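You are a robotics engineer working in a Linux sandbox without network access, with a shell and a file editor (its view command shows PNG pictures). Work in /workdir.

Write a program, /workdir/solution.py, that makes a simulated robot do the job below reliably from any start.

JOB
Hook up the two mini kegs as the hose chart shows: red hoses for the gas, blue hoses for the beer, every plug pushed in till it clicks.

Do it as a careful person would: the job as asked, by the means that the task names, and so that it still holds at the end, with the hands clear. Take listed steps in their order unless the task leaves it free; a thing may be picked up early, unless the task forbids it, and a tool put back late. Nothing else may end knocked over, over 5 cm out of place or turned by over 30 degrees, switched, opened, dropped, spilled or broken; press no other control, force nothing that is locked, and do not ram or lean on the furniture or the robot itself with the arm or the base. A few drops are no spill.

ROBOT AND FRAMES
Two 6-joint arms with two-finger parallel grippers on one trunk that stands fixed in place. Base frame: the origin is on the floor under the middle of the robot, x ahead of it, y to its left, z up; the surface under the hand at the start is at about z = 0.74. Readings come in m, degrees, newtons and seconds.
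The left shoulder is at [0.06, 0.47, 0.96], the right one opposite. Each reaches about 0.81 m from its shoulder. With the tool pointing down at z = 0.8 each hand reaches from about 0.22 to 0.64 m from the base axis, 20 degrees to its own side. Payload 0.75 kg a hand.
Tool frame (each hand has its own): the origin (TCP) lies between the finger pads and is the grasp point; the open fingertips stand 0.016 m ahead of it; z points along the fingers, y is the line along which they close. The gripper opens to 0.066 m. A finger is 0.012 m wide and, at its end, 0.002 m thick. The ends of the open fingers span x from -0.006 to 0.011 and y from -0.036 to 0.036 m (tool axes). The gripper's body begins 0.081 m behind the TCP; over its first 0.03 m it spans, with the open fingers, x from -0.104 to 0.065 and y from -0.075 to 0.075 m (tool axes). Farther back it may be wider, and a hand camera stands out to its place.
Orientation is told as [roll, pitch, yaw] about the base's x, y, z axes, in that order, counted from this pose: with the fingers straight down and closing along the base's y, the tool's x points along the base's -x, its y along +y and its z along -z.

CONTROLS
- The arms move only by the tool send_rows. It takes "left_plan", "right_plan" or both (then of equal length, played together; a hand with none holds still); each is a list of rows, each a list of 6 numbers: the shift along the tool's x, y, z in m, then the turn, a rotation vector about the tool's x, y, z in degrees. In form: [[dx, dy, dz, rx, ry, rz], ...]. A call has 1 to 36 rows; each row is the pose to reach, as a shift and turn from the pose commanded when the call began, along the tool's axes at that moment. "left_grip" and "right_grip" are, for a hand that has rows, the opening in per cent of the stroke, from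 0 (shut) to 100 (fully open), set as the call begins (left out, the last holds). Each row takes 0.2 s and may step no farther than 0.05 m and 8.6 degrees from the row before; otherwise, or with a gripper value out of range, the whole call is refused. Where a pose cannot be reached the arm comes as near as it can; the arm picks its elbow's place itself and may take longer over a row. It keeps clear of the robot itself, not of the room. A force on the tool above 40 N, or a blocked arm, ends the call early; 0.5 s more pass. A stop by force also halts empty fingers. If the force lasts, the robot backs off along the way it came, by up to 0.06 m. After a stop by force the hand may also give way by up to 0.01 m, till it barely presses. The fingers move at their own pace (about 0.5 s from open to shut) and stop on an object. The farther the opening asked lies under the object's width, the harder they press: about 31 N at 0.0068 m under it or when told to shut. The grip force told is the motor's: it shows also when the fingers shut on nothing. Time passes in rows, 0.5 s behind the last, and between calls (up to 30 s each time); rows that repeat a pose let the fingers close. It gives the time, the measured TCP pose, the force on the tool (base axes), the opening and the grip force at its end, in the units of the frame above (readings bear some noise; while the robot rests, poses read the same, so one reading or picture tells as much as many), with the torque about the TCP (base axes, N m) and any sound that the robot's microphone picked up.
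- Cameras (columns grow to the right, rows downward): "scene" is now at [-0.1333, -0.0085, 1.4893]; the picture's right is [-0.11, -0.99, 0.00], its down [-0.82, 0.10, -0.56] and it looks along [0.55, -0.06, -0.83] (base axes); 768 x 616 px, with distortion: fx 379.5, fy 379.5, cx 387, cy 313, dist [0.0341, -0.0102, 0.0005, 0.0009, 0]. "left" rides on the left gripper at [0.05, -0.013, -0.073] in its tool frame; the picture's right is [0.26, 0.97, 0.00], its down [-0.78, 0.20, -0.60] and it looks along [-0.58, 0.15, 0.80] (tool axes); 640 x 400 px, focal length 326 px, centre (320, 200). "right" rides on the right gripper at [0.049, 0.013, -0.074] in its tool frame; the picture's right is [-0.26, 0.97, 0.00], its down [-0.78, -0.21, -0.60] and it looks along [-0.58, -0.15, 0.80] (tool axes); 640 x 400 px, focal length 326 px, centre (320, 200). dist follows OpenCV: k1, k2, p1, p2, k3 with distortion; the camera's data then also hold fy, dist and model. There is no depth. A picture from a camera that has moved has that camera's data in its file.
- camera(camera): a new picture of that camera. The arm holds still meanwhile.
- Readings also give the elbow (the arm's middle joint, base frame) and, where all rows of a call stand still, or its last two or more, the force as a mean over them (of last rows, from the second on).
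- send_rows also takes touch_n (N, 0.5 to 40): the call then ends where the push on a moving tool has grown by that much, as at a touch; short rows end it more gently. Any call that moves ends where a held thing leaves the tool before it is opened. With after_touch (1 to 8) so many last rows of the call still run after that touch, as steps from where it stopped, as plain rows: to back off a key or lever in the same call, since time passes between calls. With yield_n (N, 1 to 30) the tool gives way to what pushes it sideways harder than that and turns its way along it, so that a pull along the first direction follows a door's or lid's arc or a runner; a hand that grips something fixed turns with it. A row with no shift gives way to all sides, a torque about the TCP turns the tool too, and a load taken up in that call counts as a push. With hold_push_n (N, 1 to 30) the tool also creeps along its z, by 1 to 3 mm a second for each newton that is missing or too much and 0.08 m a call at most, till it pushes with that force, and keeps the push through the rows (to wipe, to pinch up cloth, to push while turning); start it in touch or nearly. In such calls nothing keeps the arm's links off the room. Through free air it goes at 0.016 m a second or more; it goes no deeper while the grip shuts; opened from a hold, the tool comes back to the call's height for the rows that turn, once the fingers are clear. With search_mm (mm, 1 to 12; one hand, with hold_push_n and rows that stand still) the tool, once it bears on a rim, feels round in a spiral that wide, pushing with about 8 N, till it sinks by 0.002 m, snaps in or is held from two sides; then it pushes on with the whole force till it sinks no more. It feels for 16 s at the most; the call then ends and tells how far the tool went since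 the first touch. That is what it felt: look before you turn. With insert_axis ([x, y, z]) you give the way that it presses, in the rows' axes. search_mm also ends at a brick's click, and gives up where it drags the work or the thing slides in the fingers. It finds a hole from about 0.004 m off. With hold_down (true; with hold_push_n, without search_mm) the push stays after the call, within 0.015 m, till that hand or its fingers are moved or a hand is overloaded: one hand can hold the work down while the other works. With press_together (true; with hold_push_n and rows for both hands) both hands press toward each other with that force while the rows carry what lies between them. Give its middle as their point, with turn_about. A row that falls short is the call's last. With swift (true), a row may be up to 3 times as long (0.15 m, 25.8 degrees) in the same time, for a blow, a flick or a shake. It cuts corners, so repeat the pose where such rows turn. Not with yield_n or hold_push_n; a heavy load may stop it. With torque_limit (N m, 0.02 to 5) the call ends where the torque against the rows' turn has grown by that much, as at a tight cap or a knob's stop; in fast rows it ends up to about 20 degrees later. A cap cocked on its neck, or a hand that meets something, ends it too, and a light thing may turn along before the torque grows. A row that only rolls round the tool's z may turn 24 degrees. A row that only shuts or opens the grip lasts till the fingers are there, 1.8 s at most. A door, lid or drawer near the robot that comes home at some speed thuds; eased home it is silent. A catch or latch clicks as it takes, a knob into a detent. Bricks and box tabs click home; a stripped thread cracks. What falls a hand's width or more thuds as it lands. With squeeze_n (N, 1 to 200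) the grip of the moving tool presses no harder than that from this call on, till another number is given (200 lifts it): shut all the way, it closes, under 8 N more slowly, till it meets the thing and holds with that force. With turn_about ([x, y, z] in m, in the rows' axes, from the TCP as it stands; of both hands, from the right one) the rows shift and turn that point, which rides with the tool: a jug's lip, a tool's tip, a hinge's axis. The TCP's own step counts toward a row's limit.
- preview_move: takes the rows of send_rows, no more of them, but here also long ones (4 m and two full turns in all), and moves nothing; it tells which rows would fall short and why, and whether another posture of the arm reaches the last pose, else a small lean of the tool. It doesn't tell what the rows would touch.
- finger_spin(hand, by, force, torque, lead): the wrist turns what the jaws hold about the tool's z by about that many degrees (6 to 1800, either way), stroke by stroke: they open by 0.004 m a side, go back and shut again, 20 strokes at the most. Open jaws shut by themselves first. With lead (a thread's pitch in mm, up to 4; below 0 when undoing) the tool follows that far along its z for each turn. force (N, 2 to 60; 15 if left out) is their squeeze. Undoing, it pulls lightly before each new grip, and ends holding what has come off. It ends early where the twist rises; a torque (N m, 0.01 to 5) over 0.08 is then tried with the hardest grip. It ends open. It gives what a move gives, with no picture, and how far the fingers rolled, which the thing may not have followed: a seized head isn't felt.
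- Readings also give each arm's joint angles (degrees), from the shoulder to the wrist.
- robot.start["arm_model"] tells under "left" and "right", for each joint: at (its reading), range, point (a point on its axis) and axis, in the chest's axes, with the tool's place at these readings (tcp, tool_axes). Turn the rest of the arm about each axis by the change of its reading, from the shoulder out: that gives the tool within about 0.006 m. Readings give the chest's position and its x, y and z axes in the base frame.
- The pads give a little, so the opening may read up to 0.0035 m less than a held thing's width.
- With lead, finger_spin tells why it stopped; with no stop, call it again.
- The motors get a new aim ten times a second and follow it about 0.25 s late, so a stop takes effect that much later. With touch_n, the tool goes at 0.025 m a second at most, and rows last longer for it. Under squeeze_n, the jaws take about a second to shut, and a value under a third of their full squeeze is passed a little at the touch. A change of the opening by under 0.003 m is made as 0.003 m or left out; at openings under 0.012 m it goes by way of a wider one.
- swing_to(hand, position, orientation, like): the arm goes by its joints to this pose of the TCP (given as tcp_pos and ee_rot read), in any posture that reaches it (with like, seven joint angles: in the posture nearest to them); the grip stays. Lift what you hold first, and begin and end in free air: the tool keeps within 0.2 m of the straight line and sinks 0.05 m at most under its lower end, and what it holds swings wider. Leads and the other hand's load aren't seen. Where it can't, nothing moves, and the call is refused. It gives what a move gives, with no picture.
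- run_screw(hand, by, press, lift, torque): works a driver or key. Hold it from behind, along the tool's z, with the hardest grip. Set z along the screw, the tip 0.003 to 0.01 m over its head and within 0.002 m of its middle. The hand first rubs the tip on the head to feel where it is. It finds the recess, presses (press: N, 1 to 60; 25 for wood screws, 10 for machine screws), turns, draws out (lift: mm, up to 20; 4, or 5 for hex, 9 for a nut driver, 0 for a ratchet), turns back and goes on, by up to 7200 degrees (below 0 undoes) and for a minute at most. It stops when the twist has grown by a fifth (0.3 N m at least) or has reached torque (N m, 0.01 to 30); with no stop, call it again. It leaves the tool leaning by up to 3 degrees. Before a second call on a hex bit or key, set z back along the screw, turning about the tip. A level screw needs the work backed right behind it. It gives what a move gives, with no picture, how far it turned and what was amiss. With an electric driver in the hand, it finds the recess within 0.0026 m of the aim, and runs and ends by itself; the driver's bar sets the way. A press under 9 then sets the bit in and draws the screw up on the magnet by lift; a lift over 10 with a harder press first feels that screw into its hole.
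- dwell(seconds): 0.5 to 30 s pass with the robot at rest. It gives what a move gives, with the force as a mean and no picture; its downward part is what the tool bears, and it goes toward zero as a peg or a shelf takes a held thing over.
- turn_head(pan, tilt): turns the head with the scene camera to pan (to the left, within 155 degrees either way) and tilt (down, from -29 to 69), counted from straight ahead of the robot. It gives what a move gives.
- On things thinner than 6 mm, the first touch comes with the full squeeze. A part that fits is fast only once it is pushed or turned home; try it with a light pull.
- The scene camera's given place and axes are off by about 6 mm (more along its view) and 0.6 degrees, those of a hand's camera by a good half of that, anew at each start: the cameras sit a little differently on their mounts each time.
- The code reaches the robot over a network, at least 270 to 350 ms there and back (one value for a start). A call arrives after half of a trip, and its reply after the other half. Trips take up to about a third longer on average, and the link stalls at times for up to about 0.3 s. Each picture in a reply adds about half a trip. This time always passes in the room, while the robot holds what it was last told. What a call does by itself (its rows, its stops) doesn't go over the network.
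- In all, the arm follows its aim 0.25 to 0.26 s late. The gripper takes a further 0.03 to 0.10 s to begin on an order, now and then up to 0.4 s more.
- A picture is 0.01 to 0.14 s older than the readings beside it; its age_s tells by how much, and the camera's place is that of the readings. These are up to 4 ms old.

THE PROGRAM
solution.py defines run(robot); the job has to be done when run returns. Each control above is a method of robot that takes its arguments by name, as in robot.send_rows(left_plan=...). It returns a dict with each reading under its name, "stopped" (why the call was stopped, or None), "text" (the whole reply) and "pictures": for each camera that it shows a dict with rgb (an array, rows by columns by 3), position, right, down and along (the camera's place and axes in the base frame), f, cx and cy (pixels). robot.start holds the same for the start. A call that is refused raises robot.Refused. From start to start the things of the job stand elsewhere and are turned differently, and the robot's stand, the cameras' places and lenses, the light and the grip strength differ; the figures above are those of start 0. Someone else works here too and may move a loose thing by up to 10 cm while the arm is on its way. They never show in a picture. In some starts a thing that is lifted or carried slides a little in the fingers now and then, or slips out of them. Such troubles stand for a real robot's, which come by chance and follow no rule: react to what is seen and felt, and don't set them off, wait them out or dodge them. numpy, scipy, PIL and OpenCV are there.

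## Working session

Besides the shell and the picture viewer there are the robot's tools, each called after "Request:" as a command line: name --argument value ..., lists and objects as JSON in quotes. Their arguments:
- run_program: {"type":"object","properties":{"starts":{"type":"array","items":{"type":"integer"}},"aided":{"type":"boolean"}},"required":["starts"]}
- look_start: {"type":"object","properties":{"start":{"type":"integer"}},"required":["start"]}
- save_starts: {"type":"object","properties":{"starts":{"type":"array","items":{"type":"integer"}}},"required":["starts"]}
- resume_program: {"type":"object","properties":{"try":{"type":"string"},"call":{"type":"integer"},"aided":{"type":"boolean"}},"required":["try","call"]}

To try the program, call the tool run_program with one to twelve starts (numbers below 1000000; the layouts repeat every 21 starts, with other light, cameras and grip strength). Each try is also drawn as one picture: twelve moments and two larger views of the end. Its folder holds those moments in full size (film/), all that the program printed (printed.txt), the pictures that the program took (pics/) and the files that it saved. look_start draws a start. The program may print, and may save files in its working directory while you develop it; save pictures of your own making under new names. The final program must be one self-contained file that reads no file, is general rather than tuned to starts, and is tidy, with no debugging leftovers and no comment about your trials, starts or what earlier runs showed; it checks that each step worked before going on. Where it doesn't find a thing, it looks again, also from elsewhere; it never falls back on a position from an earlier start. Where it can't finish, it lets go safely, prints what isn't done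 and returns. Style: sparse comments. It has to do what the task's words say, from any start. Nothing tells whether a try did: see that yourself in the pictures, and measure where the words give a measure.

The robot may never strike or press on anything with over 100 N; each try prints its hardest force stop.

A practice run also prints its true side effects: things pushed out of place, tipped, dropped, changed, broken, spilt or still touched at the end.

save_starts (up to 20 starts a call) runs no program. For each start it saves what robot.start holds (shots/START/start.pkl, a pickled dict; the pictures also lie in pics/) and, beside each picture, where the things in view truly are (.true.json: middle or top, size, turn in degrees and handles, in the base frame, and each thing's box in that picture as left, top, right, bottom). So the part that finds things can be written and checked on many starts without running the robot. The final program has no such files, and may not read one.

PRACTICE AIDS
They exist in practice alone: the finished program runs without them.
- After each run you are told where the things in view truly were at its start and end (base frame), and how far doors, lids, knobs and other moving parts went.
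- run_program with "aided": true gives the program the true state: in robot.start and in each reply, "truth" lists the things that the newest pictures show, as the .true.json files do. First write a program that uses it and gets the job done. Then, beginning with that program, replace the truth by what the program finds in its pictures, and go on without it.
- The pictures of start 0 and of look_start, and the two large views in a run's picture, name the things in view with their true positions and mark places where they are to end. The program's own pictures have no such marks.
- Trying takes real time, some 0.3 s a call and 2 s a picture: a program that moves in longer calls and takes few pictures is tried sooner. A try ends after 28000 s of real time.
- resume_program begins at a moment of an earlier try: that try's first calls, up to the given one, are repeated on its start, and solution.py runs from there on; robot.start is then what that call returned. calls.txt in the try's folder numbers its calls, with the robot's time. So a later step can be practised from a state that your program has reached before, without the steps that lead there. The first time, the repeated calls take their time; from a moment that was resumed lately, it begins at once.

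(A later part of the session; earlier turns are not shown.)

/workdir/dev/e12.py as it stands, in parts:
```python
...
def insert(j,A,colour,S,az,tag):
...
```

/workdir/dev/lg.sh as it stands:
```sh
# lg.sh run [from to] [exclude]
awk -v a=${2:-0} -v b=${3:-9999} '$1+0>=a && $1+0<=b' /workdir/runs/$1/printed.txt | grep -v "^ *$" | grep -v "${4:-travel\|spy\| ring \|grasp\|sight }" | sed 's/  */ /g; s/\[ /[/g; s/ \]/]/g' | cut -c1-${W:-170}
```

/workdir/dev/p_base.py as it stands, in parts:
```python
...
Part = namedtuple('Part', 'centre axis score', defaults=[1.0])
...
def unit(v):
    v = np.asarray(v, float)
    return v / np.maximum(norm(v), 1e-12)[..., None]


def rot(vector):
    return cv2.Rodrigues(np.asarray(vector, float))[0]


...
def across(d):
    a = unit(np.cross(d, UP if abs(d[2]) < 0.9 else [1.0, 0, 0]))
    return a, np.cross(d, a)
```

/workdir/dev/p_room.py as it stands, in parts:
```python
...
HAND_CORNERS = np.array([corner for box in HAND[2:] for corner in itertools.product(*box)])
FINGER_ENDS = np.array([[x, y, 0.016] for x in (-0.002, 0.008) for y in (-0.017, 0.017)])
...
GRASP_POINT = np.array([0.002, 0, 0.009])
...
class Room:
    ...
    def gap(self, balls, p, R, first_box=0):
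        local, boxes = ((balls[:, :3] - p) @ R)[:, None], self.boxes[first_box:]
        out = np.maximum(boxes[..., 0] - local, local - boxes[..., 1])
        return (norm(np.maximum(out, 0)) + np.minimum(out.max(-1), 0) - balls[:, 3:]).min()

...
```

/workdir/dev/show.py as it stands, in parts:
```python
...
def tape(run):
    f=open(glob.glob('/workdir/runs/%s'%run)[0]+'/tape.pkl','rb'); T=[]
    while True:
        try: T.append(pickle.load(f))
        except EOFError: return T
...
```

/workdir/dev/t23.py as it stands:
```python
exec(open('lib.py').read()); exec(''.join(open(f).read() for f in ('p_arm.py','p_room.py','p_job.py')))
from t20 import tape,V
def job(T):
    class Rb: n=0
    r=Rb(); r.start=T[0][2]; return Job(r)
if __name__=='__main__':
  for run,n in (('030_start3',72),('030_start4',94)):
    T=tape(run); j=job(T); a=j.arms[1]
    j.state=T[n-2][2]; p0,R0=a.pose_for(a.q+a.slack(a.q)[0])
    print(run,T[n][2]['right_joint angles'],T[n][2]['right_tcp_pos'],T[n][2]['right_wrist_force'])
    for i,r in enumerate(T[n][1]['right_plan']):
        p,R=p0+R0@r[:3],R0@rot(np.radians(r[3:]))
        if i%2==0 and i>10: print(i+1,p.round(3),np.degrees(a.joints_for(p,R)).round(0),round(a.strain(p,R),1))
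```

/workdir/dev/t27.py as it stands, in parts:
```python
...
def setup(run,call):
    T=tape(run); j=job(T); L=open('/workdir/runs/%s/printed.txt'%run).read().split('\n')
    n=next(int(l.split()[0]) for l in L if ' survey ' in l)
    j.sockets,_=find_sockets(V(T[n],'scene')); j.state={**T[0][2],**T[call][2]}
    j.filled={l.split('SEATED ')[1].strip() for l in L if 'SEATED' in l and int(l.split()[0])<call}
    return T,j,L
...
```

View /workdir/v/m.png

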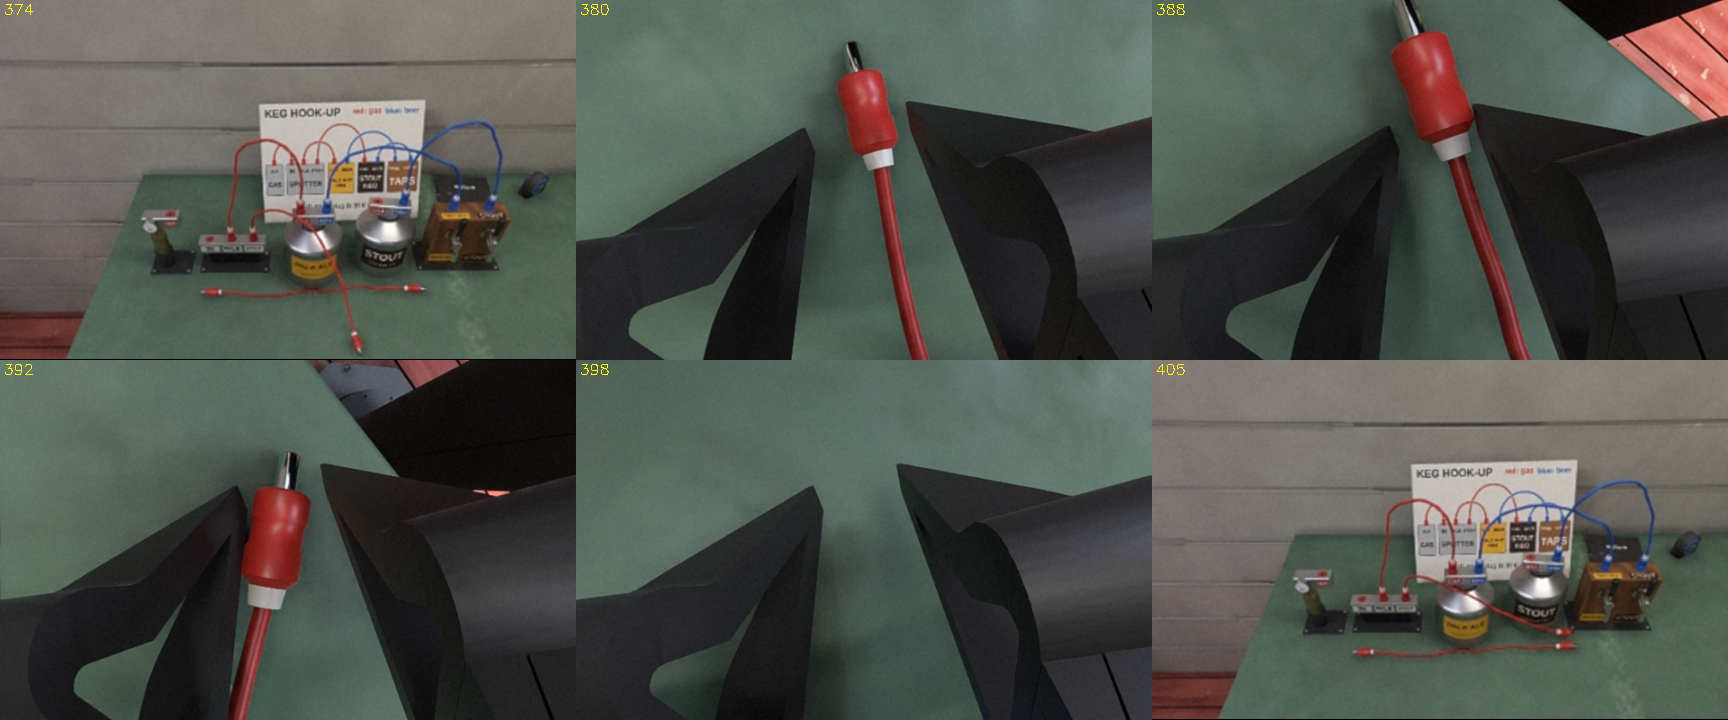

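```bash
cd /workdir; f(){ echo "== $1"; W=200 sh dev/lg.sh $1 $2 $3 zzz | grep "SECOND\|FIRST\|TROUBLE\|shut\|sight\|held\|grasp" | sed 's/grasp \(left\|right\) //; s/sight //' | awk '/cost.*pitch/{printf " <%s %s %s>",$4,$6,$8;next}{printf "\n%s",$0}' | cut -c1-170; echo; }; f 040_start15 450 470; f 040_start17 520 544; f 040_start0 142 170; f 040_start16 178 205
```

```text
== 040_start15

451 877 SECOND splitter IN left cost 1.846 True [0.346 0.016 0.75] <1.846 39.0 -0.186>
453 886 [([0.351, 0.015, 0.756], [0.05, -0.94, -0.33], 0.8)] [([0.349, 0.019, 0.752], 68)] <0.987 43.0 -0.0>
455 889 [([0.353, 0.02, 0.754], [0.08, -0.94, -0.34], 0.84)] [([0.349, 0.019, 0.752], 68)] <0.947 43.0 0.0>
457 891 [([0.344, -0.004, 0.754], [-0.17, -0.89, -0.41], 0.86)] [([0.343, -0.006, 0.753], 66)] <1.313 43.0 0.0>
459 894 [([0.345, -0.009, 0.755], [-0.26, -0.83, -0.49], 0.85)] [([0.346, -0.008, 0.755], 61)] <1.923 43.0 0.0>
461 897 [([0.344, -0.019, 0.754], [-0.41, -0.78, -0.48], 0.84)] [([0.345, -0.017, 0.754], 62)] <1.61 43.0 0.0>
463 899 [([0.345, -0.023, 0.753], [-0.53, -0.69, -0.48], 0.8)] [([0.346, -0.02, 0.754], 62)] <1.576 43.0 0.0>
465 902 [([0.348, -0.026, 0.754], [-0.62, -0.57, -0.54], 0.77)] [([0.349, -0.022, 0.755], 60)] <1.708 43.0 0.0>
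467 904 [([0.357, -0.024, 0.756], [-0.67, -0.36, -0.65], 0.79)] [([0.358, -0.017, 0.757], 53)] <7.984 43.0 0.0>
469 907 [] [] <2.403 39.0 0.0>
470 909 shut 0.0 [-2.2723 0.6821 0.9512]
470 909 TROUBLE the fingers did not close on the plug alone

== 040_start17

521 1037 SECOND splitter IN left cost 1.338 True [0.31 0.104 0.75] <1.338 39.0 -0.0>
523 1045 [([0.316, 0.114, 0.759], [-0.45, -0.83, -0.33], 0.85)] [([0.316, 0.105, 0.752], 69)] <1.151 43.0 -0.196>
525 1047 [([0.324, 0.115, 0.761], [-0.43, -0.85, -0.31], 0.81)] [([0.316, 0.105, 0.752], 69)] <1.581 43.0 -0.198>
527 1050 [([0.327, 0.115, 0.761], [-0.45, -0.84, -0.31], 0.82)] [([0.316, 0.104, 0.752], 68)] <1.705 43.0 -0.198>
529 1052 [([0.33, 0.114, 0.761], [-0.49, -0.8, -0.33], 0.79)] [([0.318, 0.103, 0.753], 67)] <2.005 43.0 -0.196>
531 1054 [([0.327, 0.108, 0.761], [-0.58, -0.75, -0.34], 0.82)] [([0.315, 0.097, 0.753], 67)] <2.122 43.0 -0.196>
533 1056 [([0.327, 0.103, 0.761], [-0.65, -0.68, -0.33], 0.83)] [([0.314, 0.093, 0.752], 67)] <2.12 43.0 -0.196>
535 1059 [([0.329, 0.1, 0.762], [-0.72, -0.62, -0.32], 0.84)] [([0.317, 0.091, 0.752], 68)] <2.118 43.0 -0.197>
537 1061 [([0.331, 0.096, 0.763], [-0.78, -0.53, -0.33], 0.8)] [([0.318, 0.088, 0.753], 67)] <2.121 43.0 -0.196>
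539 1063 [([0.333, 0.092, 0.765], [-0.81, -0.41, -0.42], 0.81)] [([0.321, 0.085, 0.755], 61)] <2.142 43.0 -0.188>
541 1066 [([0.344, 0.09, 0.768], [-0.77, -0.24, -0.59], 0.77)] [([0.333, 0.083, 0.758], 49)] <1.135 43.0 -0.167>
543 1068 [] [] <1.135 43.0 -0.167>
544 1071 shut 0.0 [-0.4475 -0.8348 1.5804]
544 1071 TROUBLE the fingers did not close on the plug alone

== 040_start0

143 280 SECOND stout keg BEER right cost 1.57 True [0.358 -0.292 0.75] <1.57 43.0 0.368>
145 286 [([0.371, -0.295, 0.757], [-0.13, 0.91, -0.4], 0.82)] [([0.368, -0.284, 0.753], 67)] <0.952 43.0 0.0>
147 291 [([0.375, -0.292, 0.756], [-0.12, 0.91, -0.39], 0.83)] [([0.368, -0.284, 0.753], 67)] <0.974 43.0 0.0>
149 293 [([0.372, -0.292, 0.756], [-0.12, 0.91, -0.4], 0.86)] [([0.368, -0.284, 0.753], 67)] <0.955 43.0 0.0>
151 295 [([0.371, -0.292, 0.755], [-0.16, 0.9, -0.41], 0.84)] [([0.369, -0.284, 0.753], 67)] <1.021 43.0 0.0>
153 297 [([0.373, -0.291, 0.754], [-0.22, 0.9, -0.39], 0.83)] [([0.371, -0.284, 0.752], 68)] <1.191 43.0 -0.0>
155 299 [([0.37, -0.287, 0.753], [-0.34, 0.87, -0.34], 0.83)] [([0.369, -0.28, 0.751], 72)] <2.153 39.0 0.0>
157 302 [([0.368, -0.281, 0.753], [-0.45, 0.82, -0.35], 0.82)] [([0.366, -0.275, 0.752], 71)] <2.567 39.0 -0.0>
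159 304 [([0.363, -0.267, 0.753], [-0.58, 0.73, -0.36], 0.82)] [([0.359, -0.261, 0.752], 71)] <2.591 39.0 -0.0>
161 307 [([0.337, -0.234, 0.753], [-0.63, 0.63, -0.45], 0.54)] [] <1.907 43.0 0.0>
163 311 [([0.337, -0.226, 0.757], [-0.7, 0.5, -0.51], 0.75)] [([0.333, -0.225, 0.755], 60)] <1.007 43.0 0.0>
165 313 [([0.341, -0.224, 0.759], [-0.75, 0.3, -0.59], 0.75)] [([0.337, -0.225, 0.756], 56)] <0.728 43.0 -0.167>
167 315 [([0.346, -0.22, 0.761], [-0.73, 0.01, -0.68], 0.67)] [([0.342, -0.226, 0.758], 49)] <0.647 43.0 -0.298>
169 319 [([0.35, -0.228, 0.754], [-0.75, 0.53, -0.4], 0.77)] [([0.347, -0.233, 0.753], 67)] <8.266 20.0 -0.191>
170 321 shut 0.0 [4.9808 5.5619 -9.3684]
170 321 TROUBLE the fingers did not close on the plug alone

== 040_start16

180 354 SECOND stout keg BEER right cost 1.611 True [0.396 -0.188 0.75] <1.611 43.0 0.188>
182 361 [([0.397, -0.199, 0.755], [0.06, 0.92, -0.38], 0.8)] [([0.397, -0.191, 0.753], 67)] <0.858 43.0 0.0>
184 365 [([0.397, -0.2, 0.755], [0.07, 0.92, -0.39], 0.83)] [([0.397, -0.191, 0.753], 67)] <0.858 43.0 0.0>
186 367 [([0.397, -0.199, 0.756], [0.06, 0.93, -0.37], 0.82)] [([0.397, -0.191, 0.752], 69)] <0.858 43.0 -0.0>
188 369 [([0.396, -0.2, 0.754], [0.0, 0.97, -0.25], 0.86)] [([0.398, -0.192, 0.751], 76)] <1.715 39.0 0.0>
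190 372 [([0.396, -0.2, 0.751], [-0.1, 0.99, -0.11], 0.84)] [([0.398, -0.193, 0.75], 85)] <4.645 35.0 -0.0>
192 374 [([0.396, -0.199, 0.749], [-0.24, 0.97, -0.0], 0.84)] [([0.398, -0.191, 0.749], 90)] <8.826 31.0 0.0>
194 377 [([0.397, -0.195, 0.748], [-0.42, 0.91, -0.01], 0.84)] [([0.398, -0.187, 0.749], 90)] <7.501 31.0 0.208>
196 380 [([0.398, -0.191, 0.748], [-0.54, 0.84, -0.02], 0.88)] [([0.4, -0.184, 0.749], 90)] <17.384 20.0 0.208>
198 382 [([0.401, -0.184, 0.752], [-0.68, 0.7, -0.2], 0.8)] [([0.4, -0.178, 0.751], 79)] <9.065 20.0 0.204>
200 385 [([0.397, -0.174, 0.754], [-0.75, 0.58, -0.31], 0.74)] [([0.394, -0.17, 0.751], 74)] <8.248 20.0 0.198>
202 388 [] [] <8.248 20.0 0.198>
204 391 [] [] <8.248 20.0 0.198>
205 394 shut 0.0 [0.3069 1.6971 -0.302]
205 394 TROUBLE the fingers did not close on the plug alone
```

```bash
cd /workdir; for r in 036_start{9,11,12,13} 040_start{13,16,18,19}; do W=200 sh dev/lg.sh $r 0 999 zzz | grep "SECOND\|FIRST\|TROUBLE\|shut\|held\|grasp\|sight\|plant\|stand up" | python3 -c "
import sys
L=[l.strip() for l in sys.stdin]
for i,l in enumerate(L):
    if 'sits badly' in l:
        j=max(k for k in range(i) if ' shut ' in L[k]); h=max(k for k in range(i) if 'FIRST' in L[k] or 'SECOND' in L[k])
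        s=[x for x in L[h:j] if 'sight' in x]
        print('$r',' '.join(L[h].split()[:7]),'| looks',len(s),s[-1].split('sight')[1].split(')]')[0][2:],'|',' '.join(L[j-1].split()[5:]),'|',' '.join(L[j].split()[2:]))
        for x in L[j+1:i]: print('      ',x[:110])
"; done
```

```text
036_start9 489 929 SECOND splitter IN left cost | looks 10 ([0.308, 0.239, 0.758], [-0.89, -0.18, -0.41], 0.84 | 8.193 pitch 20.0 y_z 0.19 | shut 17.6 [0.2039 0.3259 0.2854]
       512 963 held [1.6 -0.3 9.6] pitch 22.1 side 0.7 0.869 0.018 [([0.311, 0.244, 0.811], 66)]
036_start11 474 891 SECOND splitter IN left cost | looks 11 ([0.434, 0.069, 0.764], [-0.29, -0.82, -0.49], 0.81 | 1.312 pitch 43.0 y_z -0.354 | shut 16.5 [-2.6083 -3.5046 -0.9445]
       499 926 held [2. 0. 9.] pitch 44.3 side -18.1 0.258 0.016 [([0.435, 0.075, 0.813], 55)]
036_start12 146 279 SECOND stout keg BEER right | looks 12 ([0.326, -0.24, 0.76], [-0.29, 0.89, -0.36], 0.85 | 8.053 pitch 20.0 y_z 0.0 | shut 17.2 [-0.524 -1.3689 3.1107]
       173 317 held [2.7 2. 5.9] pitch 18.7 side 0.3 0.896 0.017 [([0.332, -0.252, 0.811], 66)]
036_start13 318 638 SECOND stout keg GAS right | looks 6 ([0.355, -0.25, 0.753], [-0.66, -0.75, 0.01], 0.79 | 6.671 pitch 31.0 y_z 0.0 | shut 16.5 [0.8848 2.543 0.181]
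       333 662 held [1.1 0.8 8.8] pitch 28.5 side 0.1 0.79 0.016 [([0.355, -0.245, 0.805], 91)]
       333 662 stand up 0.5 25.0
       337 672 held [1.7 1. 8.6] pitch 26.1 side 0.5 0.778 0.016 [([0.495, -0.137, 0.999], 14)]
       340 675 held [2. 0.9 8.7] pitch 25.9 side 0.1 0.761 0.016 [([0.525, -0.178, 0.967], 11)]
036_start13 420 836 FIRST regulator OUT left cost | looks 6 ([0.475, 0.185, 0.757], [-0.56, 0.71, -0.42], 0.83 | 8.543 pitch 20.0 y_z 0.189 | shut 17.5 [-2.3259 0.7054 0.7173]
       435 862 held [4.5 -0.5 8.6] pitch 20.1 side 1.0 0.792 0.018 [([0.472, 0.192, 0.81], 67)]
040_start13 200 439 SECOND tap STOUT right cost | looks 6 ([0.471, -0.602, 0.759], [-0.3, -0.82, -0.48], 0.77 | 8.173 pitch 20.0 y_z 0.0 | shut 16.7 [0.5532 -2.6839 -0.3562]
       215 464 held [1.5 0.3 9.2] pitch 20.9 side -0.3 0.765 0.017 [([0.474, -0.598, 0.813], 62)]
040_start16 98 200 FIRST tap STOUT right cost | looks 12 ([0.326, -0.286, 0.751], [0.01, -1.0, 0.03], 0.89 | 0.0 pitch 43.0 y_z 0.0 | shut 16.4 [2.6557 -2.3845 -3.7352]
       125 239 held [-1.3 0.9 12.6] pitch 43.0 side 0.3 0.814 0.016 [([0.323, -0.291, 0.806], 90)]
040_start16 493 993 SECOND splitter IN left cost | looks 5 ([0.335, 0.092, 0.756], [-0.71, -0.7, -0.08], 0.84 | 8.077 pitch 20.0 y_z 0.0 | shut 16.4 [0.5494 -0.2292 -0.6028]
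       506 1016 held [0.2 -1. 9.4] pitch 22.4 side 0.7 0.82 0.016 [([0.337, 0.09, 0.806], 86)]
040_start18 253 512 SECOND pale keg GAS left | looks 6 ([0.315, -0.091, 0.751], [-0.95, -0.28, -0.14], 0.89 | 10.544 pitch 31.0 y_z -0.403 | shut 16.7 [0.3207 -1.8117 -0.9062]
       268 538 held [-0.4 -0.9 13.6] pitch 29.6 side -1.5 0.876 0.017 [([0.319, -0.088, 0.807], 82)]
040_start19 11 10 FIRST tap PALE right cost | looks 5 ([0.319, -0.388, 0.75], [-0.34, -0.94, 0.02], 0.79 | 1.082 pitch 43.0 y_z -0.208 | shut 17.2 [-0.6649 -0.5226 -0.5699]
       24 37 held [-2.7 1.5 14.1] pitch 34.1 side -1.9 0.854 0.016 [([0.32, -0.394, 0.8], 99)]
040_start19 141 274 FIRST tap STOUT right cost | looks 6 ([0.368, -0.464, 0.752], [-0.15, -0.99, 0.01], 0.8 | 8.972 pitch -10.0 y_z 0.0 | shut 16.4 [-0.0291 -1.5649 -1.6668]
       156 305 held [2. 0.9 10.5] pitch -9.9 side 0.2 0.709 0.016 [([0.368, -0.47, 0.808], 90)]
040_start19 301 602 SECOND pale keg GAS right | looks 5 ([0.322, -0.167, 0.753], [-0.72, -0.69, -0.04], 0.83 | 11.203 pitch 31.0 y_z -0.208 | shut 17.2 [0.979 -0.0387 0.3553]
       314 624 held [0.4 1.3 9.8] pitch 25.5 side -0.4 0.867 0.017 [([0.322, -0.162, 0.805], 90)]
```

```bash
cd /workdir/dev; W=150 sh lg.sh 036_start14 98 113 zzz | grep "grasp\|TROUBLE\|shut" | head -12; W=150 sh lg.sh 040_start14 139 143 zzz; W=200 sh lg.sh 040_start13 150 200 zzz | grep "SECOND\|DRAG\|free end\|pinched" | cut -c1-150; cat > t32.py <<'E'
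from t27 import *
T,j,L=setup('040_start14',139)
for arm,plug in ((j.arms[1],Part(np.array([0.418,-0.344,0.75]),np.array([-0.05,-1,0]))),(j.arms[0],Part(np.array([0.45,0.134,0.75]),np.array([0.1,1,0])))):
  room=j.room(arm); centre,axis=plug.centre,unit(plug.axis); top=-across(axis)[1]
  for tilt in (43,35,20,-10,-30):
    out=[]
    for roll in (-48,-36,-24,-12,0,12,24,36,48):
        over=rot(axis*np.radians(roll))@top; z=axis*np.sin(np.radians(tilt))-over*np.cos(np.radians(tilt)); y=np.cross(axis,over); R=np.column_stack([np.cross(y,z),y,z]); p=centre-R@GRASP_POINT
        out.append('%3.0f/%4.1f/%3.0f'%(1000*room.gap(room.hard,p,R),1000*(centre[2]-0.0095-p[2]-(FINGER_ENDS@R[2]).min()),1000*(p[2]+(HAND_CORNERS@R[2]).min()-0.741)))
    print(arm.side,tilt,' '.join(out))
E
python3 t32.py; python3 - <<'E'
import sys; sys.path.insert(0,'/workdir/dev')
from show import tape
T=tape('040_start13')
for n in (152,153,154): print(n,T[n][0],[T[n][2].get(k) for k in ('right_tcp_pos','right_joint angles')])
print(T[0][2]['arm_model']['right']['range'])
E
```

```text
 98 189 grasp right cost 25.902 pitch 39.0 y_z -0.208
 98 189 TROUBLE there is no room to grasp a plug
100 189 grasp right cost 12.291 pitch 39.0 y_z -0.208
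102 202 grasp right cost 16.772 pitch 35.0 y_z -0.207
104 205 grasp right cost 16.397 pitch 35.0 y_z -0.207
106 207 grasp right cost 14.58 pitch 35.0 y_z -0.208
108 210 grasp right cost 14.346 pitch 35.0 y_z -0.208
110 212 grasp right cost 14.791 pitch 35.0 y_z -0.208
111 214 shut 17.3 [-0.3708 0.2272 0.3057]
140 309 FIRST tap STOUT right cost 39.075 [0.416 -0.344 0.75] [-0. -1. 0.] crowd 0.0 spot [0.3413 -0.2111 0.753]
140 309 grasp right cost 34.506 pitch 39.0 y_z -0.208
140 309 TROUBLE there is no room to grasp a plug
141 309 spy scene [([0.506, -0.069, 0.933], 1, -172.0), ([0.548, -0.355, 0.9], 0, -90.0)]
142 309 FIRST tap STOUT right cost 42.075 [0.416 -0.344 0.75] [-0. -1. 0.] crowd 0.0 spot [0.3413 -0.2111 0.753]
142 309 grasp right cost 34.506 pitch 39.0 y_z -0.208
142 309 TROUBLE there is no room to grasp a plug
143 309 spy scene [([0.506, -0.069, 0.933], 1, -172.0), ([0.548, -0.355, 0.9], 0, -90.0)]
151 296 free end [(None, None, 6.0), ([0.466, -0.556], 1.0, 2.6), ([0.582, -0.544], 0.6, 7.5)] [0.3302 -0.4676 0.753]
151 296 SECOND tap STOUT right cost 2.468 True [0.466 -0.556 0.75]
161 324 free end [(None, None, 6.0), ([0.466, -0.556], 1.0, 0.7), ([0.594, -0.544], 0.6, 5.5), ([0.58, -0.542], 0.6, 5.7)] None
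161 324 SECOND tap STOUT right cost 6.468 True [0.466 -0.556 0.75]
171 353 free end [(None, None, 6.0), ([0.466, -0.556], 1.0, 0.6), ([0.582, -0.544], 0.6, 5.5)] None
171 353 SECOND tap STOUT right cost 10.468 True [0.466 -0.556 0.75]
181 382 free end [(None, None, 6.0), ([0.466, -0.556], 1.0, 0.7), ([0.594, -0.544], 0.6, 5.5)] None
181 382 SECOND tap STOUT right cost 14.468 True [0.466 -0.556 0.75]
191 411 free end [(None, None, 6.0), ([0.466, -0.556], 1.0, 0.7), ([0.594, -0.544], 0.6, 5.4), ([0.58, -0.542], 0.6, 5.7)] None
191 411 SECOND tap STOUT right cost 18.468 True [0.466 -0.556 0.75]
191 411 DRAG right 5.458 0.022 [0.4351 -0.5301 0.762] [0.3617 -0.443 0.775]
194 426 pinched 0.0
200 439 free end [(None, None, 6.0), ([0.47, -0.618], 1.3, 0.0)] None
200 439 SECOND tap STOUT right cost 6.739 True [0.47 -0.618 0.75]
right 43 -85/ 8.4/-17 -85/ 6.8/ -8 -66/ 4.6/  1 -41/ 1.7/ 10 -19/-1.7/ 15  -2/ 1.7/ 10   7/ 4.6/  1  14/ 6.8/ -8  17/ 8.4/-17
right 35 -58/ 8.5/-12 -58/ 7.0/ -2 -54/ 4.7/  8 -35/ 1.9/ 18 -12/-1.5/ 28  -2/ 1.9/ 18   5/ 4.7/  8  18/ 7.0/ -2  29/ 8.5/-12
right 20 -56/ 8.5/ -4 -41/ 6.9/  8 -34/ 4.7/ 19 -18/ 1.8/ 30 -12/-1.6/ 40 -11/ 1.8/ 30   1/ 4.7/ 19  14/ 6.9/  8  27/ 8.5/ -4
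right -10 -54/ 8.4/  1 -51/ 6.9/ 14 -43/ 4.7/ 26 -40/ 1.8/ 37 -24/-1.6/ 47 -20/ 1.8/ 37  -1/ 4.7/ 26  10/ 6.9/ 14  23/ 8.4/  1
right -30 -57/ 9.2/ -8 -48/ 7.8/  2 -53/ 5.7/ 13 -40/ 2.9/ 23 -19/-0.4/ 33 -11/ 2.9/ 23  -1/ 5.7/ 13  11/ 7.8/  2  23/ 9.2/ -8
left 43 -24/ 8.4/-17 -27/ 6.8/ -8 -31/ 4.6/  1 -39/ 1.7/ 10 -54/-1.7/ 15 -58/ 1.7/ 10 -60/ 4.6/  1 -58/ 6.8/ -8 -55/ 8.4/-17
left 35 -12/ 8.5/-12 -20/ 7.0/ -2 -28/ 4.7/  8 -37/ 1.9/ 18 -46/-1.5/ 28 -56/ 1.9/ 18 -63/ 4.7/  8 -65/ 7.0/ -2 -65/ 8.5/-12
left 20  15/ 8.5/ -4   6/ 6.9/  8  -6/ 4.7/ 19 -23/ 1.8/ 30 -39/-1.6/ 40 -46/ 1.8/ 30 -45/ 4.7/ 19 -46/ 6.9/  8 -40/ 8.5/ -4
left -10  25/ 8.4/  1  24/ 6.9/ 14  14/ 4.7/ 26   5/ 1.8/ 37  -5/-1.6/ 47 -18/ 1.8/ 37 -31/ 4.7/ 26 -30/ 6.9/ 14 -33/ 8.4/  1
left -30  23/ 9.2/ -8  17/ 7.8/  2  10/ 5.7/ 13   3/ 2.9/ 23  -7/-0.4/ 33 -19/ 2.9/ 23 -28/ 5.7/ 13 -26/ 7.8/  2 -37/ 9.2/ -8
152 send_rows [[0.3826, -0.5474, 0.8213], [-9.4, 10.1, 0.0, 156.0, -168.0, 34.9, 92.2]]
153 camera [None, None]
154 send_rows [[0.393, -0.5494, 0.8187], [-12.0, 10.9, 0.0, 153.5, -175.1, 31.5, 93.2]]
[[-175.0, 175.0], [-104.0, 70.0], [0.0, 0.0], [2.0, 178.0], [-175.0, 175.0], [-105.0, 126.0], [-175.0, 175.0]]
```

```bash
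cd /workdir/dev; wc -l p_*.py; sed -n 1,330p p_job.py
```

```text
  172 p_arm.py
   73 p_base.py
  708 p_job.py
  231 p_room.py
  144 p_scene.py
  296 p_view.py
 1624 total


# ---------------------------------------------------------------- the job

PARK = np.array([0.25, 0.45, 1.1])
KEG_LEEWAY = 0.035
HEAD_POSES = ((0, 48), (-14, 56), (14, 56), (0, 40))
AIM_OFFSETS = 0.001 * np.array([(-0.7, 0), (0.7, 0), (-2.2, 0), (-0.7, 1.6), (-0.7, -1.6)])


class Job:
    def __init__(self, robot):
        self.robot, self.state = robot, robot.start
        self.arms = [Arm(self, 'left'), Arm(self, 'right')]
        self.clicks = self.drags = 0
        self.sockets, self.mounts, self.filled = {}, {}, set()
        self.arm = self.held = self.colour = self.expected = None
        self.tried, self.others, self.rests, self.pitch = [], [], [], PITCH
        self.shift = np.zeros(3)

    def call(self, name, **arguments):
        try:
            reply = getattr(self.robot, name)(**arguments)
        except self.robot.Refused as refusal:
            raise Trouble(f'{name} was refused: {refusal}') from None
        self.clicks += any(word in str(reply.get('heard')) for word in ('snap', 'click'))
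        self.state = {**self.state, **reply}
        if reply.get('heard'): self.log('heard', name, reply['heard'])  #D
        return reply

    def log(self, *what):  #D
        print('%3d %4d' % (self.robot.n, self.state['clock']), *[np.round(w, 3) if isinstance(w, (float, np.floating)) else w for w in what])  #D
  #D
    def true_plug(self, p):  #D
        return [(t['centre'], t['tilt']) for t in self.truth or [] if 'plug' in t['name'] and norm(np.array(t['centre']) - p) < 0.04]  #D
  #D
    def spy(self, camera='scene', colour=None):  #D
        reply = self.robot.spy(camera)  #D
        if reply: self.log('  spy', camera, [(t['centre'], t['tilt'], t['yaw']) for t in reply.get('truth') or [] if t['name'] == f'{self.colour} plug' and t['centre'][2] > 0.751 or not self.colour and t['name'].endswith('keg')])  #D
  #D
    def look(self, camera):
        reply = self.call('camera', camera=camera)
        self.truth = reply.get('truth')  #D
        return View(reply['pictures'][camera], self.mounts.get(camera, np.zeros(3)))

    def room(self, arm, hose=None):
        hoses = [hose_beads(seated(self.sockets[a]), seated(self.sockets[b]))
                 for _, a, b in HOSES if a in self.filled and b in self.filled]
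        if hose is not None:
            hoses.append(hose_beads(*[Part(end.centre - self.shift, end.axis) for end in hose]))
        return Room(arm, equipment_beads(self.sockets, self.filled), hoses, self.shift)

    def anchored(self, anchor, plug):
        return None if anchor is None else (seated(self.sockets[anchor] + self.shift), plug)

    # Moving about

    def travel(self, arm, pose, hose=None, grip=None):
        room, cost = self.room(arm, hose), np.inf
        if self.held is not None:
            cost, path = room.route(carry_path(arm.pose, self.held, pose))
        if not np.isfinite(cost):
            if self.held is not None: self.log('carry by joints')  #D
            cost, path = room.route(arm.sweep(*pose))
        self.log('travel', arm.side, pose[0], 'cost', cost, 'gap', min(room.gap(room.hard, *x) for x in path))  #D
        arm.trace(path, grip)

    def park(self, arm):
        pose = PARK * [1, arm.left, 1], TOOL_DOWN
        if self.sockets and norm(arm.pose[0] - pose[0]) > 0.05:
            try:
                self.travel(arm, pose)
            except Trouble:
                self.slip_out(arm)
                raise
        if not arm.aim_known or norm(arm.pose[0] - pose[0]) > 0.05:
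            arm.swing(*pose)

    def back_away(self, arm, opening, distance=0.07):
        self.held = None
        arm.relax()
        arm.grip(opening)
        p, R = arm.pose
        ways = [distance * (0.3 * UP - R[:, 2]), -0.03 * R[:, 2], 0.05 * UP, 0.02 * UP]
        arm.nudge(p + next((way for way in ways if np.isfinite(arm.strain(p + way, R))), 0), R, 0.012)
        self.arm = None

    def slip_out(self, arm):
        """Tips the hand forward and draws it back, so that a loop of hose slides off the lump on its back."""
        p, R = arm.pose
        room, azimuth = self.room(arm), bearing(np.cross(R[:, 1], UP))
        options = []
        for dip, back, up in itertools.product((105, 90, 75, 60), (0.12, 0.08, 0.04), (-0.03, 0, 0.03)):
            tipped = facing(azimuth, np.radians(dip))
            start = p + R @ LUMP - tipped @ LUMP + up * UP
            poses = (start, tipped), (start - back * level(azimuth), tipped)
            path = between((p, R), poses[0], 0.02, 6) + between(*poses, 0.025, 6)
            cost = sum(room.cost(*pose, 0.04) for pose in poses) + 100 * max(0, BENCH + 0.08 - start[2])
            options.append((cost + (105 - dip) / 15 - 30 * back + 25 * up, path))
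        for cost, path in sorted(options, key=first):
            if cost < 10 and all(np.isfinite(arm.strain(*pose)) for pose in path):
                self.log('slip out', cost, path[-1][0], path[-1][1][:, 2])  #D
                arm.trace(path)
                return

    # Finding things

    def calibrate(self, arm):
        """Finds where the hand's camera truly sits, from two pictures of the open fingers that agree."""
        fits = []
        for aside in (0.33, 0.45, 0.25, 0.39):
            arm.swing(PARK * [1, aside / PARK[1] * arm.left, 1], TOOL_DOWN)
            if arm.reading('grip_width') < 0.06:
                arm.grip(100)
            view = self.look(arm.side)
            fits.append(fit_mount(view, *arm.pose, arm.reading('grip_width')))
            self.log('mount', arm.side, fits[-1][0] * 1000, fits[-1][1])  #D
            if any(norm(fits[-1][0] - mount) < 0.0015 for mount, _ in fits[:-1]):
                break
        self.mounts[arm.side] = max(fits, key=lambda fit: fit[1])[0]
        arm.eye = arm.eye + view.R @ self.mounts[arm.side] @ arm.pose[1]

    def survey(self):
        for pan, tilt in HEAD_POSES:
            self.call('turn_head', pan=pan, tilt=tilt)
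            view = self.look('scene')
            sockets, scores = find_sockets(view)
            self.log('survey', np.round(scores, 2), *[v[:2] for v in sockets.values()])  #D
            if (np.array(scores) > [0.2, 0.15, 0.08, 0.4, 0.4]).all():
                self.sockets = sockets
                return view
        raise Trouble('the sockets were not found')

    def overviews(self):
        """Pictures of the bench from one head pose after another. The kegs stand loose, so they are followed."""
        for i, (pan, tilt) in enumerate(HEAD_POSES):
            if norm(np.subtract(self.state['head pan, tilt'], (pan, tilt))) > 2:
                self.call('turn_head', pan=pan, tilt=tilt)
            view = self.look('scene')
            kegs = find_kegs(view, self.sockets['splitter IN'], self.sockets['tap PALE'])
            for (gas, beer, score), names in zip(kegs, (SOCKETS[4:6], SOCKETS[6:8])):
                moved = max(norm(gas - self.sockets[names[0]]), norm(beer - self.sockets[names[1]]))
                if i == 0 and score > 0.45 and moved > 0.012 + 0.012 * len(self.filled & set(names)):
                    self.log('KEG MOVED', names, moved, gas, beer)  #D
                    self.sockets.update(zip(names, (gas, beer)))
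            yield view

    def bench_plugs(self, view, colour=None):
        return find_bench_plugs(view, colour or self.colour, self.sockets['splitter IN'][0] + 0.03)

    def free_end(self, view, plugs, anchor):
        """Which of the plugs is the loose one of the hose that sits in the anchor socket, if any."""
        start = self.sockets[anchor] + 0.02 * UP
        edge = level_grid((0.235, 0.236), (-0.75, 0.75), BENCH + 0.01, 0.006)[0]
        plugs = [plug for plug in plugs if norm(plug.centre - start) < HOSE_LENGTH + 0.05]
        gaps = gaps_from(view, self.colour, start, [*(plug.centre for plug in plugs), *edge])
        gaps = np.minimum(gaps - min(gaps.min(), 0.06 + gaps.min() / 2), 0.16) / 0.04
        options = [(min(gaps[len(plugs):].min() + 2, 6.5), None)]
        for doubt, plug in zip(gaps, plugs):
            doubt += 14 * max(0, 0.95 - plug.score)
            doubt += min(norm(plug.centre - self.expected.centre) / 0.08, 2) if self.expected else 0
            doubt += 3 * any(norm(plug.centre - other.centre) < 0.008 for other in self.others)
            options.append((doubt, plug))
        self.log('free end', [(p and p.centre[:2].round(3).tolist(), p and round(p.score, 1), round(float(d), 1)) for d, p in options], self.expected and self.expected.centre)  #D
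        return min(options, key=first)[1]

    def tries_at(self, plug, arm):
        return sum(norm(plug.centre - place) < 0.02 and other is arm for place, other in self.tried)

    def sight_plug(self, arm, guess, searches, others=()):
        """The plug near the guess, unless it is rather one of the others. Each search is (radius, spread of axis)."""
        def miss(fit, plug):
            return norm(fit.centre - plug.centre) + angle(fit.axis, plug.axis) / 4000

        view, found = self.look(arm.side), []
        for radius, sd_axis in searches:
            found += [fit for fit in find_plugs(view, self.colour, *guess[:2], radius, sd_axis)
                      if fit.score > 0.5 and norm(fit.centre - guess.centre) < 1.5 * radius + 0.005
                      and all(miss(fit, guess) < miss(fit, other) for other in others)]
            if any(fit.score > 0.65 for fit in found):
                break
        self.log('  sight', [(f.centre.round(3).tolist(), f.axis.round(2).tolist(), round(f.score, 2)) for f in found], self.true_plug(guess.centre))  #D
        return max(found, default=None, key=lambda fit: fit.score - 0.1 * miss(fit, guess) / radius)

    def check_hold(self, arm):
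        """Looks how the plug sits in the fingers, and returns the picture."""
        view, (p, R) = self.look(arm.side), arm.pose
        if not 0.011 < arm.reading('grip_width') < 0.0205:
            raise Trouble('the fingers do not hold a plug')
        fit = fit_held(view, self.colour, p + R @ self.held.centre, R @ self.held.axis, R[:, 1])
        if fit.score > 0.5:
            self.held = Part((fit.centre - p) @ R, fit.axis @ R, fit.score)
        else:
            self.held = self.held._replace(score=(self.held.score + fit.score) / 2)
        self.log('  held', (self.held.centre * 1000).round(1), 'pitch %.1f side %.1f' % (held_pitch(self.held), np.degrees(self.held.axis[1])), fit.score, arm.reading('grip_width'), self.true_plug(p))  #D
        return view

    def need_good_hold(self):
        held = self.held
        if held.score < 0.42 or bite(held) < 0.003 or not (26 < held_pitch(held) < 56 and 0.012 < jutting(held) < 0.028):
            raise Trouble('the plug sits badly in the fingers')

    def sight_socket(self, arm, name, azimuth, far_end):
        """The socket's ring, told from its neighbours by the pattern that they make together."""
        colour = {socket: colour for colour, *ends in HOSES for socket in ends}
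        others = [place - self.sockets[name] for other, place in self.sockets.items()
                  if other != name and other not in self.filled and colour[other] == self.colour]
        guess, room = self.sockets[name], self.room(arm)
        towards = (far_end - guess)[1] * arm.left > 0
        sightings = []
        for view in (0, 1, 3, 2) if towards else (1, 0, 2, 3):
            poses = {turn: lookout(guess, azimuth + turn, arm, view) for turn in np.arange(-4, 5) * 0.2}
            cost, pose = min(((room.cost(*pose) + 6 * turn ** 2, pose) for turn, pose in poses.items()), key=first)
            if cost > 10:
                continue
            self.travel(arm, pose)
            rings = [ring for ring in find_rings(self.check_hold(arm), self.colour, guess, UP, 0.1)
                     if ring.score > 0.4 and abs(ring.centre[2] - guess[2]) < 0.035]
            for ring in rings:
                mates = sum(any(norm(mate.centre - ring.centre - step) < 0.014 for mate in rings) for step in others)
                sightings.append((2 * ring.score + 0.8 * mates - (norm(ring.centre - guess) / 0.04) ** 2, ring))
            self.log('  rings', [((r.centre - guess).round(3).tolist(), round(r.score, 2), round(m, 2)) for m, r in sightings])  #D
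            merit, ring = max(sightings, key=first, default=(-1, None))
            if merit > 0.4 and ring.score > 0.8:
                break
        merit, ring = max(sightings, key=first, default=(-1, None))
        if merit < 0.3:
            raise Trouble(f'{name} was not seen')
        self.shift = ring.centre - guess
        return ring

    def sight_ring(self, arm, ring, *radii):
        view, found = self.check_hold(arm), []
        self.need_good_hold()
        for radius in radii:
            found += [fit for fit in find_rings(view, self.colour, *ring[:2], radius)
                      if fit.score > 0.45 and norm(fit.centre - ring.centre) < radius + 0.006]
            if any(fit.score > 0.7 for fit in found):
                break
        self.log('  ring', [(r.centre, r.axis.round(3), round(r.score, 2)) for r in sorted(found, key=lambda r: -r.score)][:1])  #D
        return max(found, key=lambda fit: fit.score, default=None)

    def approach(self, arm, ring, azimuth):
        """Brings the plug over the socket look by look, till the ring is seen where it was expected."""
        room = self.room(arm)
        steep = hold_at(max(held_pitch(self.held), 39))._replace(centre=self.held.centre)
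        poses = [peeking(arm, steep, ring, azimuth, 0.024, -0.003, side * 0.02 * arm.left) for side in (1, -1)]
        for cost, pose in sorted(((np.round(room.cost(*pose)), pose) for pose in poses), key=first):
            if cost < 15:
                arm.nudge(*pose)
                seen = self.sight_ring(arm, ring, 0.022)
                if seen is not None and seen.score > 0.6:
                    ring = seen
                    break
        else:
            return None
        for beyond in (0.005, 0.005, 0.008, 0.003):
            arm.nudge(*peeking(arm, self.held, ring, azimuth, 0.006 + beyond, beyond), 0.01)
            seen = self.sight_ring(arm, ring, 0.007, 0.025)
            if seen is not None:
                settled, ring = norm(seen.centre - ring.centre) < 0.0055 and seen.score > 0.6, seen
                if settled:
                    return ring
        return None

    # Handling a plug

    def pick(self, arm, plug, anchor, plugs):
        """Closes in on one of the plugs look by look, grasps it and lifts it."""
        def grasp(*near):
            cost, p, R = self.room(arm, self.anchored(anchor, plug)).grasp(plug, self.pitch, *near)
            if p is not None: self.log('  grasp', arm.side, 'cost', cost, 'pitch', np.degrees(np.arcsin(plug.axis @ R[:, 2])), 'y_z', R[2, 1])  #D
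            if cost > 25:
                raise Trouble('there is no room to grasp a plug')
            return p, R

        def sighted(*searches):
            seen = self.sight_plug(arm, plug, searches, others)
            if seen is None:
                raise Trouble('a plug is not where it was')
            return seen

        self.tried.append((plug.centre, arm))
        others = [other for other in plugs if other.score > 0.85 and norm(other.centre - plug.centre) > 0.012]
        pose, self.arm = grasp(), arm
        self.travel(arm, backed(*pose, 0.1), self.anchored(anchor, plug), grip=100)
        seen = sighted((0.04, 15 if anchor is None else 25), (0.04, 90))
        offset = (seen.centre - plug.centre) * [1, 1, 0]
        plug, self.shift = seen, 0.7 * np.clip(offset, -0.02, 0.02)
        others = [other._replace(centre=other.centre + offset) for other in others]
        pose = grasp()
        if norm(rotvec(pose[1] @ arm.pose[1].T)) > 0.4:
            self.travel(arm, backed(*pose, 0.1), self.anchored(anchor, plug))
            plug = sighted((0.025, 20))
            pose = grasp(pose[1])
        for distance, opening in ((0.05, 70), (0.022, 52), (0.008, 42)):
            arm.nudge(*backed(*pose, distance), distance / 2 + 0.004, opening)
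            plug = sighted((0.013, 12), (0.035, 20))
            pose = grasp(pose[1], 0.3 if distance > 0.03 else 0.06)
        lead = np.zeros(3)
        for look in range(8):
            # The back of the hand may bear on an arching hose and shove its plug ahead.
            arm.nudge(pose[0] + lead, pose[1], 0.008)
            seen = self.sight_plug(arm, plug, ((0.012, 10), (0.04, 20)), others) or plug
            forward = unit(seen.axis * [1, 1, 0])
            slid, plug = (seen.centre - plug.centre) @ forward, seen
            lead = forward * min(slid, 0.015) * (slid > 0.006)
            pose = grasp(pose[1], 0.04)
            if norm(pose[0] - arm.pose[0]) < 0.0028 + 0.0003 * look:
                break
        p, R = arm.pose
        arm.grip(0)
        self.log('  shut', arm.reading('grip_width') * 1000, (p - pose[0]) @ R * 1000)  #D
        if not 0.0135 < arm.reading('grip_width') < 0.0195:
            raise Trouble('the fingers did not close on the plug alone')
        self.held = Part(GRASP_POINT, plug.axis @ R, 0.0)
        self.rests.append((12, plug._replace(centre=plug.centre - self.shift)))
        way = np.zeros(3) if anchor is None else unit((self.sockets[anchor] - p) * [1, 1, 0])
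        arm.nudge(p + 0.06 * UP + 0.01 * way, R, 0.012)
        self.check_hold(arm)
        self.need_good_hold()

    def stand_up(self, arm, anchor):
        """Raises the plug and tips it towards upright, so that the hand cannot scoop up the hose when it turns."""
        p, R = arm.pose
        room, hose = self.room(arm), -R @ self.held.axis
        way = (p - self.sockets[anchor]) * [1, 1, 0]
        options = []
        for short, radius, height in itertools.product((15, 25, 35, 45), (0.27, 0.24, 0.3), (0.2, 0.15)):
            turn = rot(unit(np.cross(hose, UP)) * np.radians(max(0, angle(hose, UP) - short)))
```

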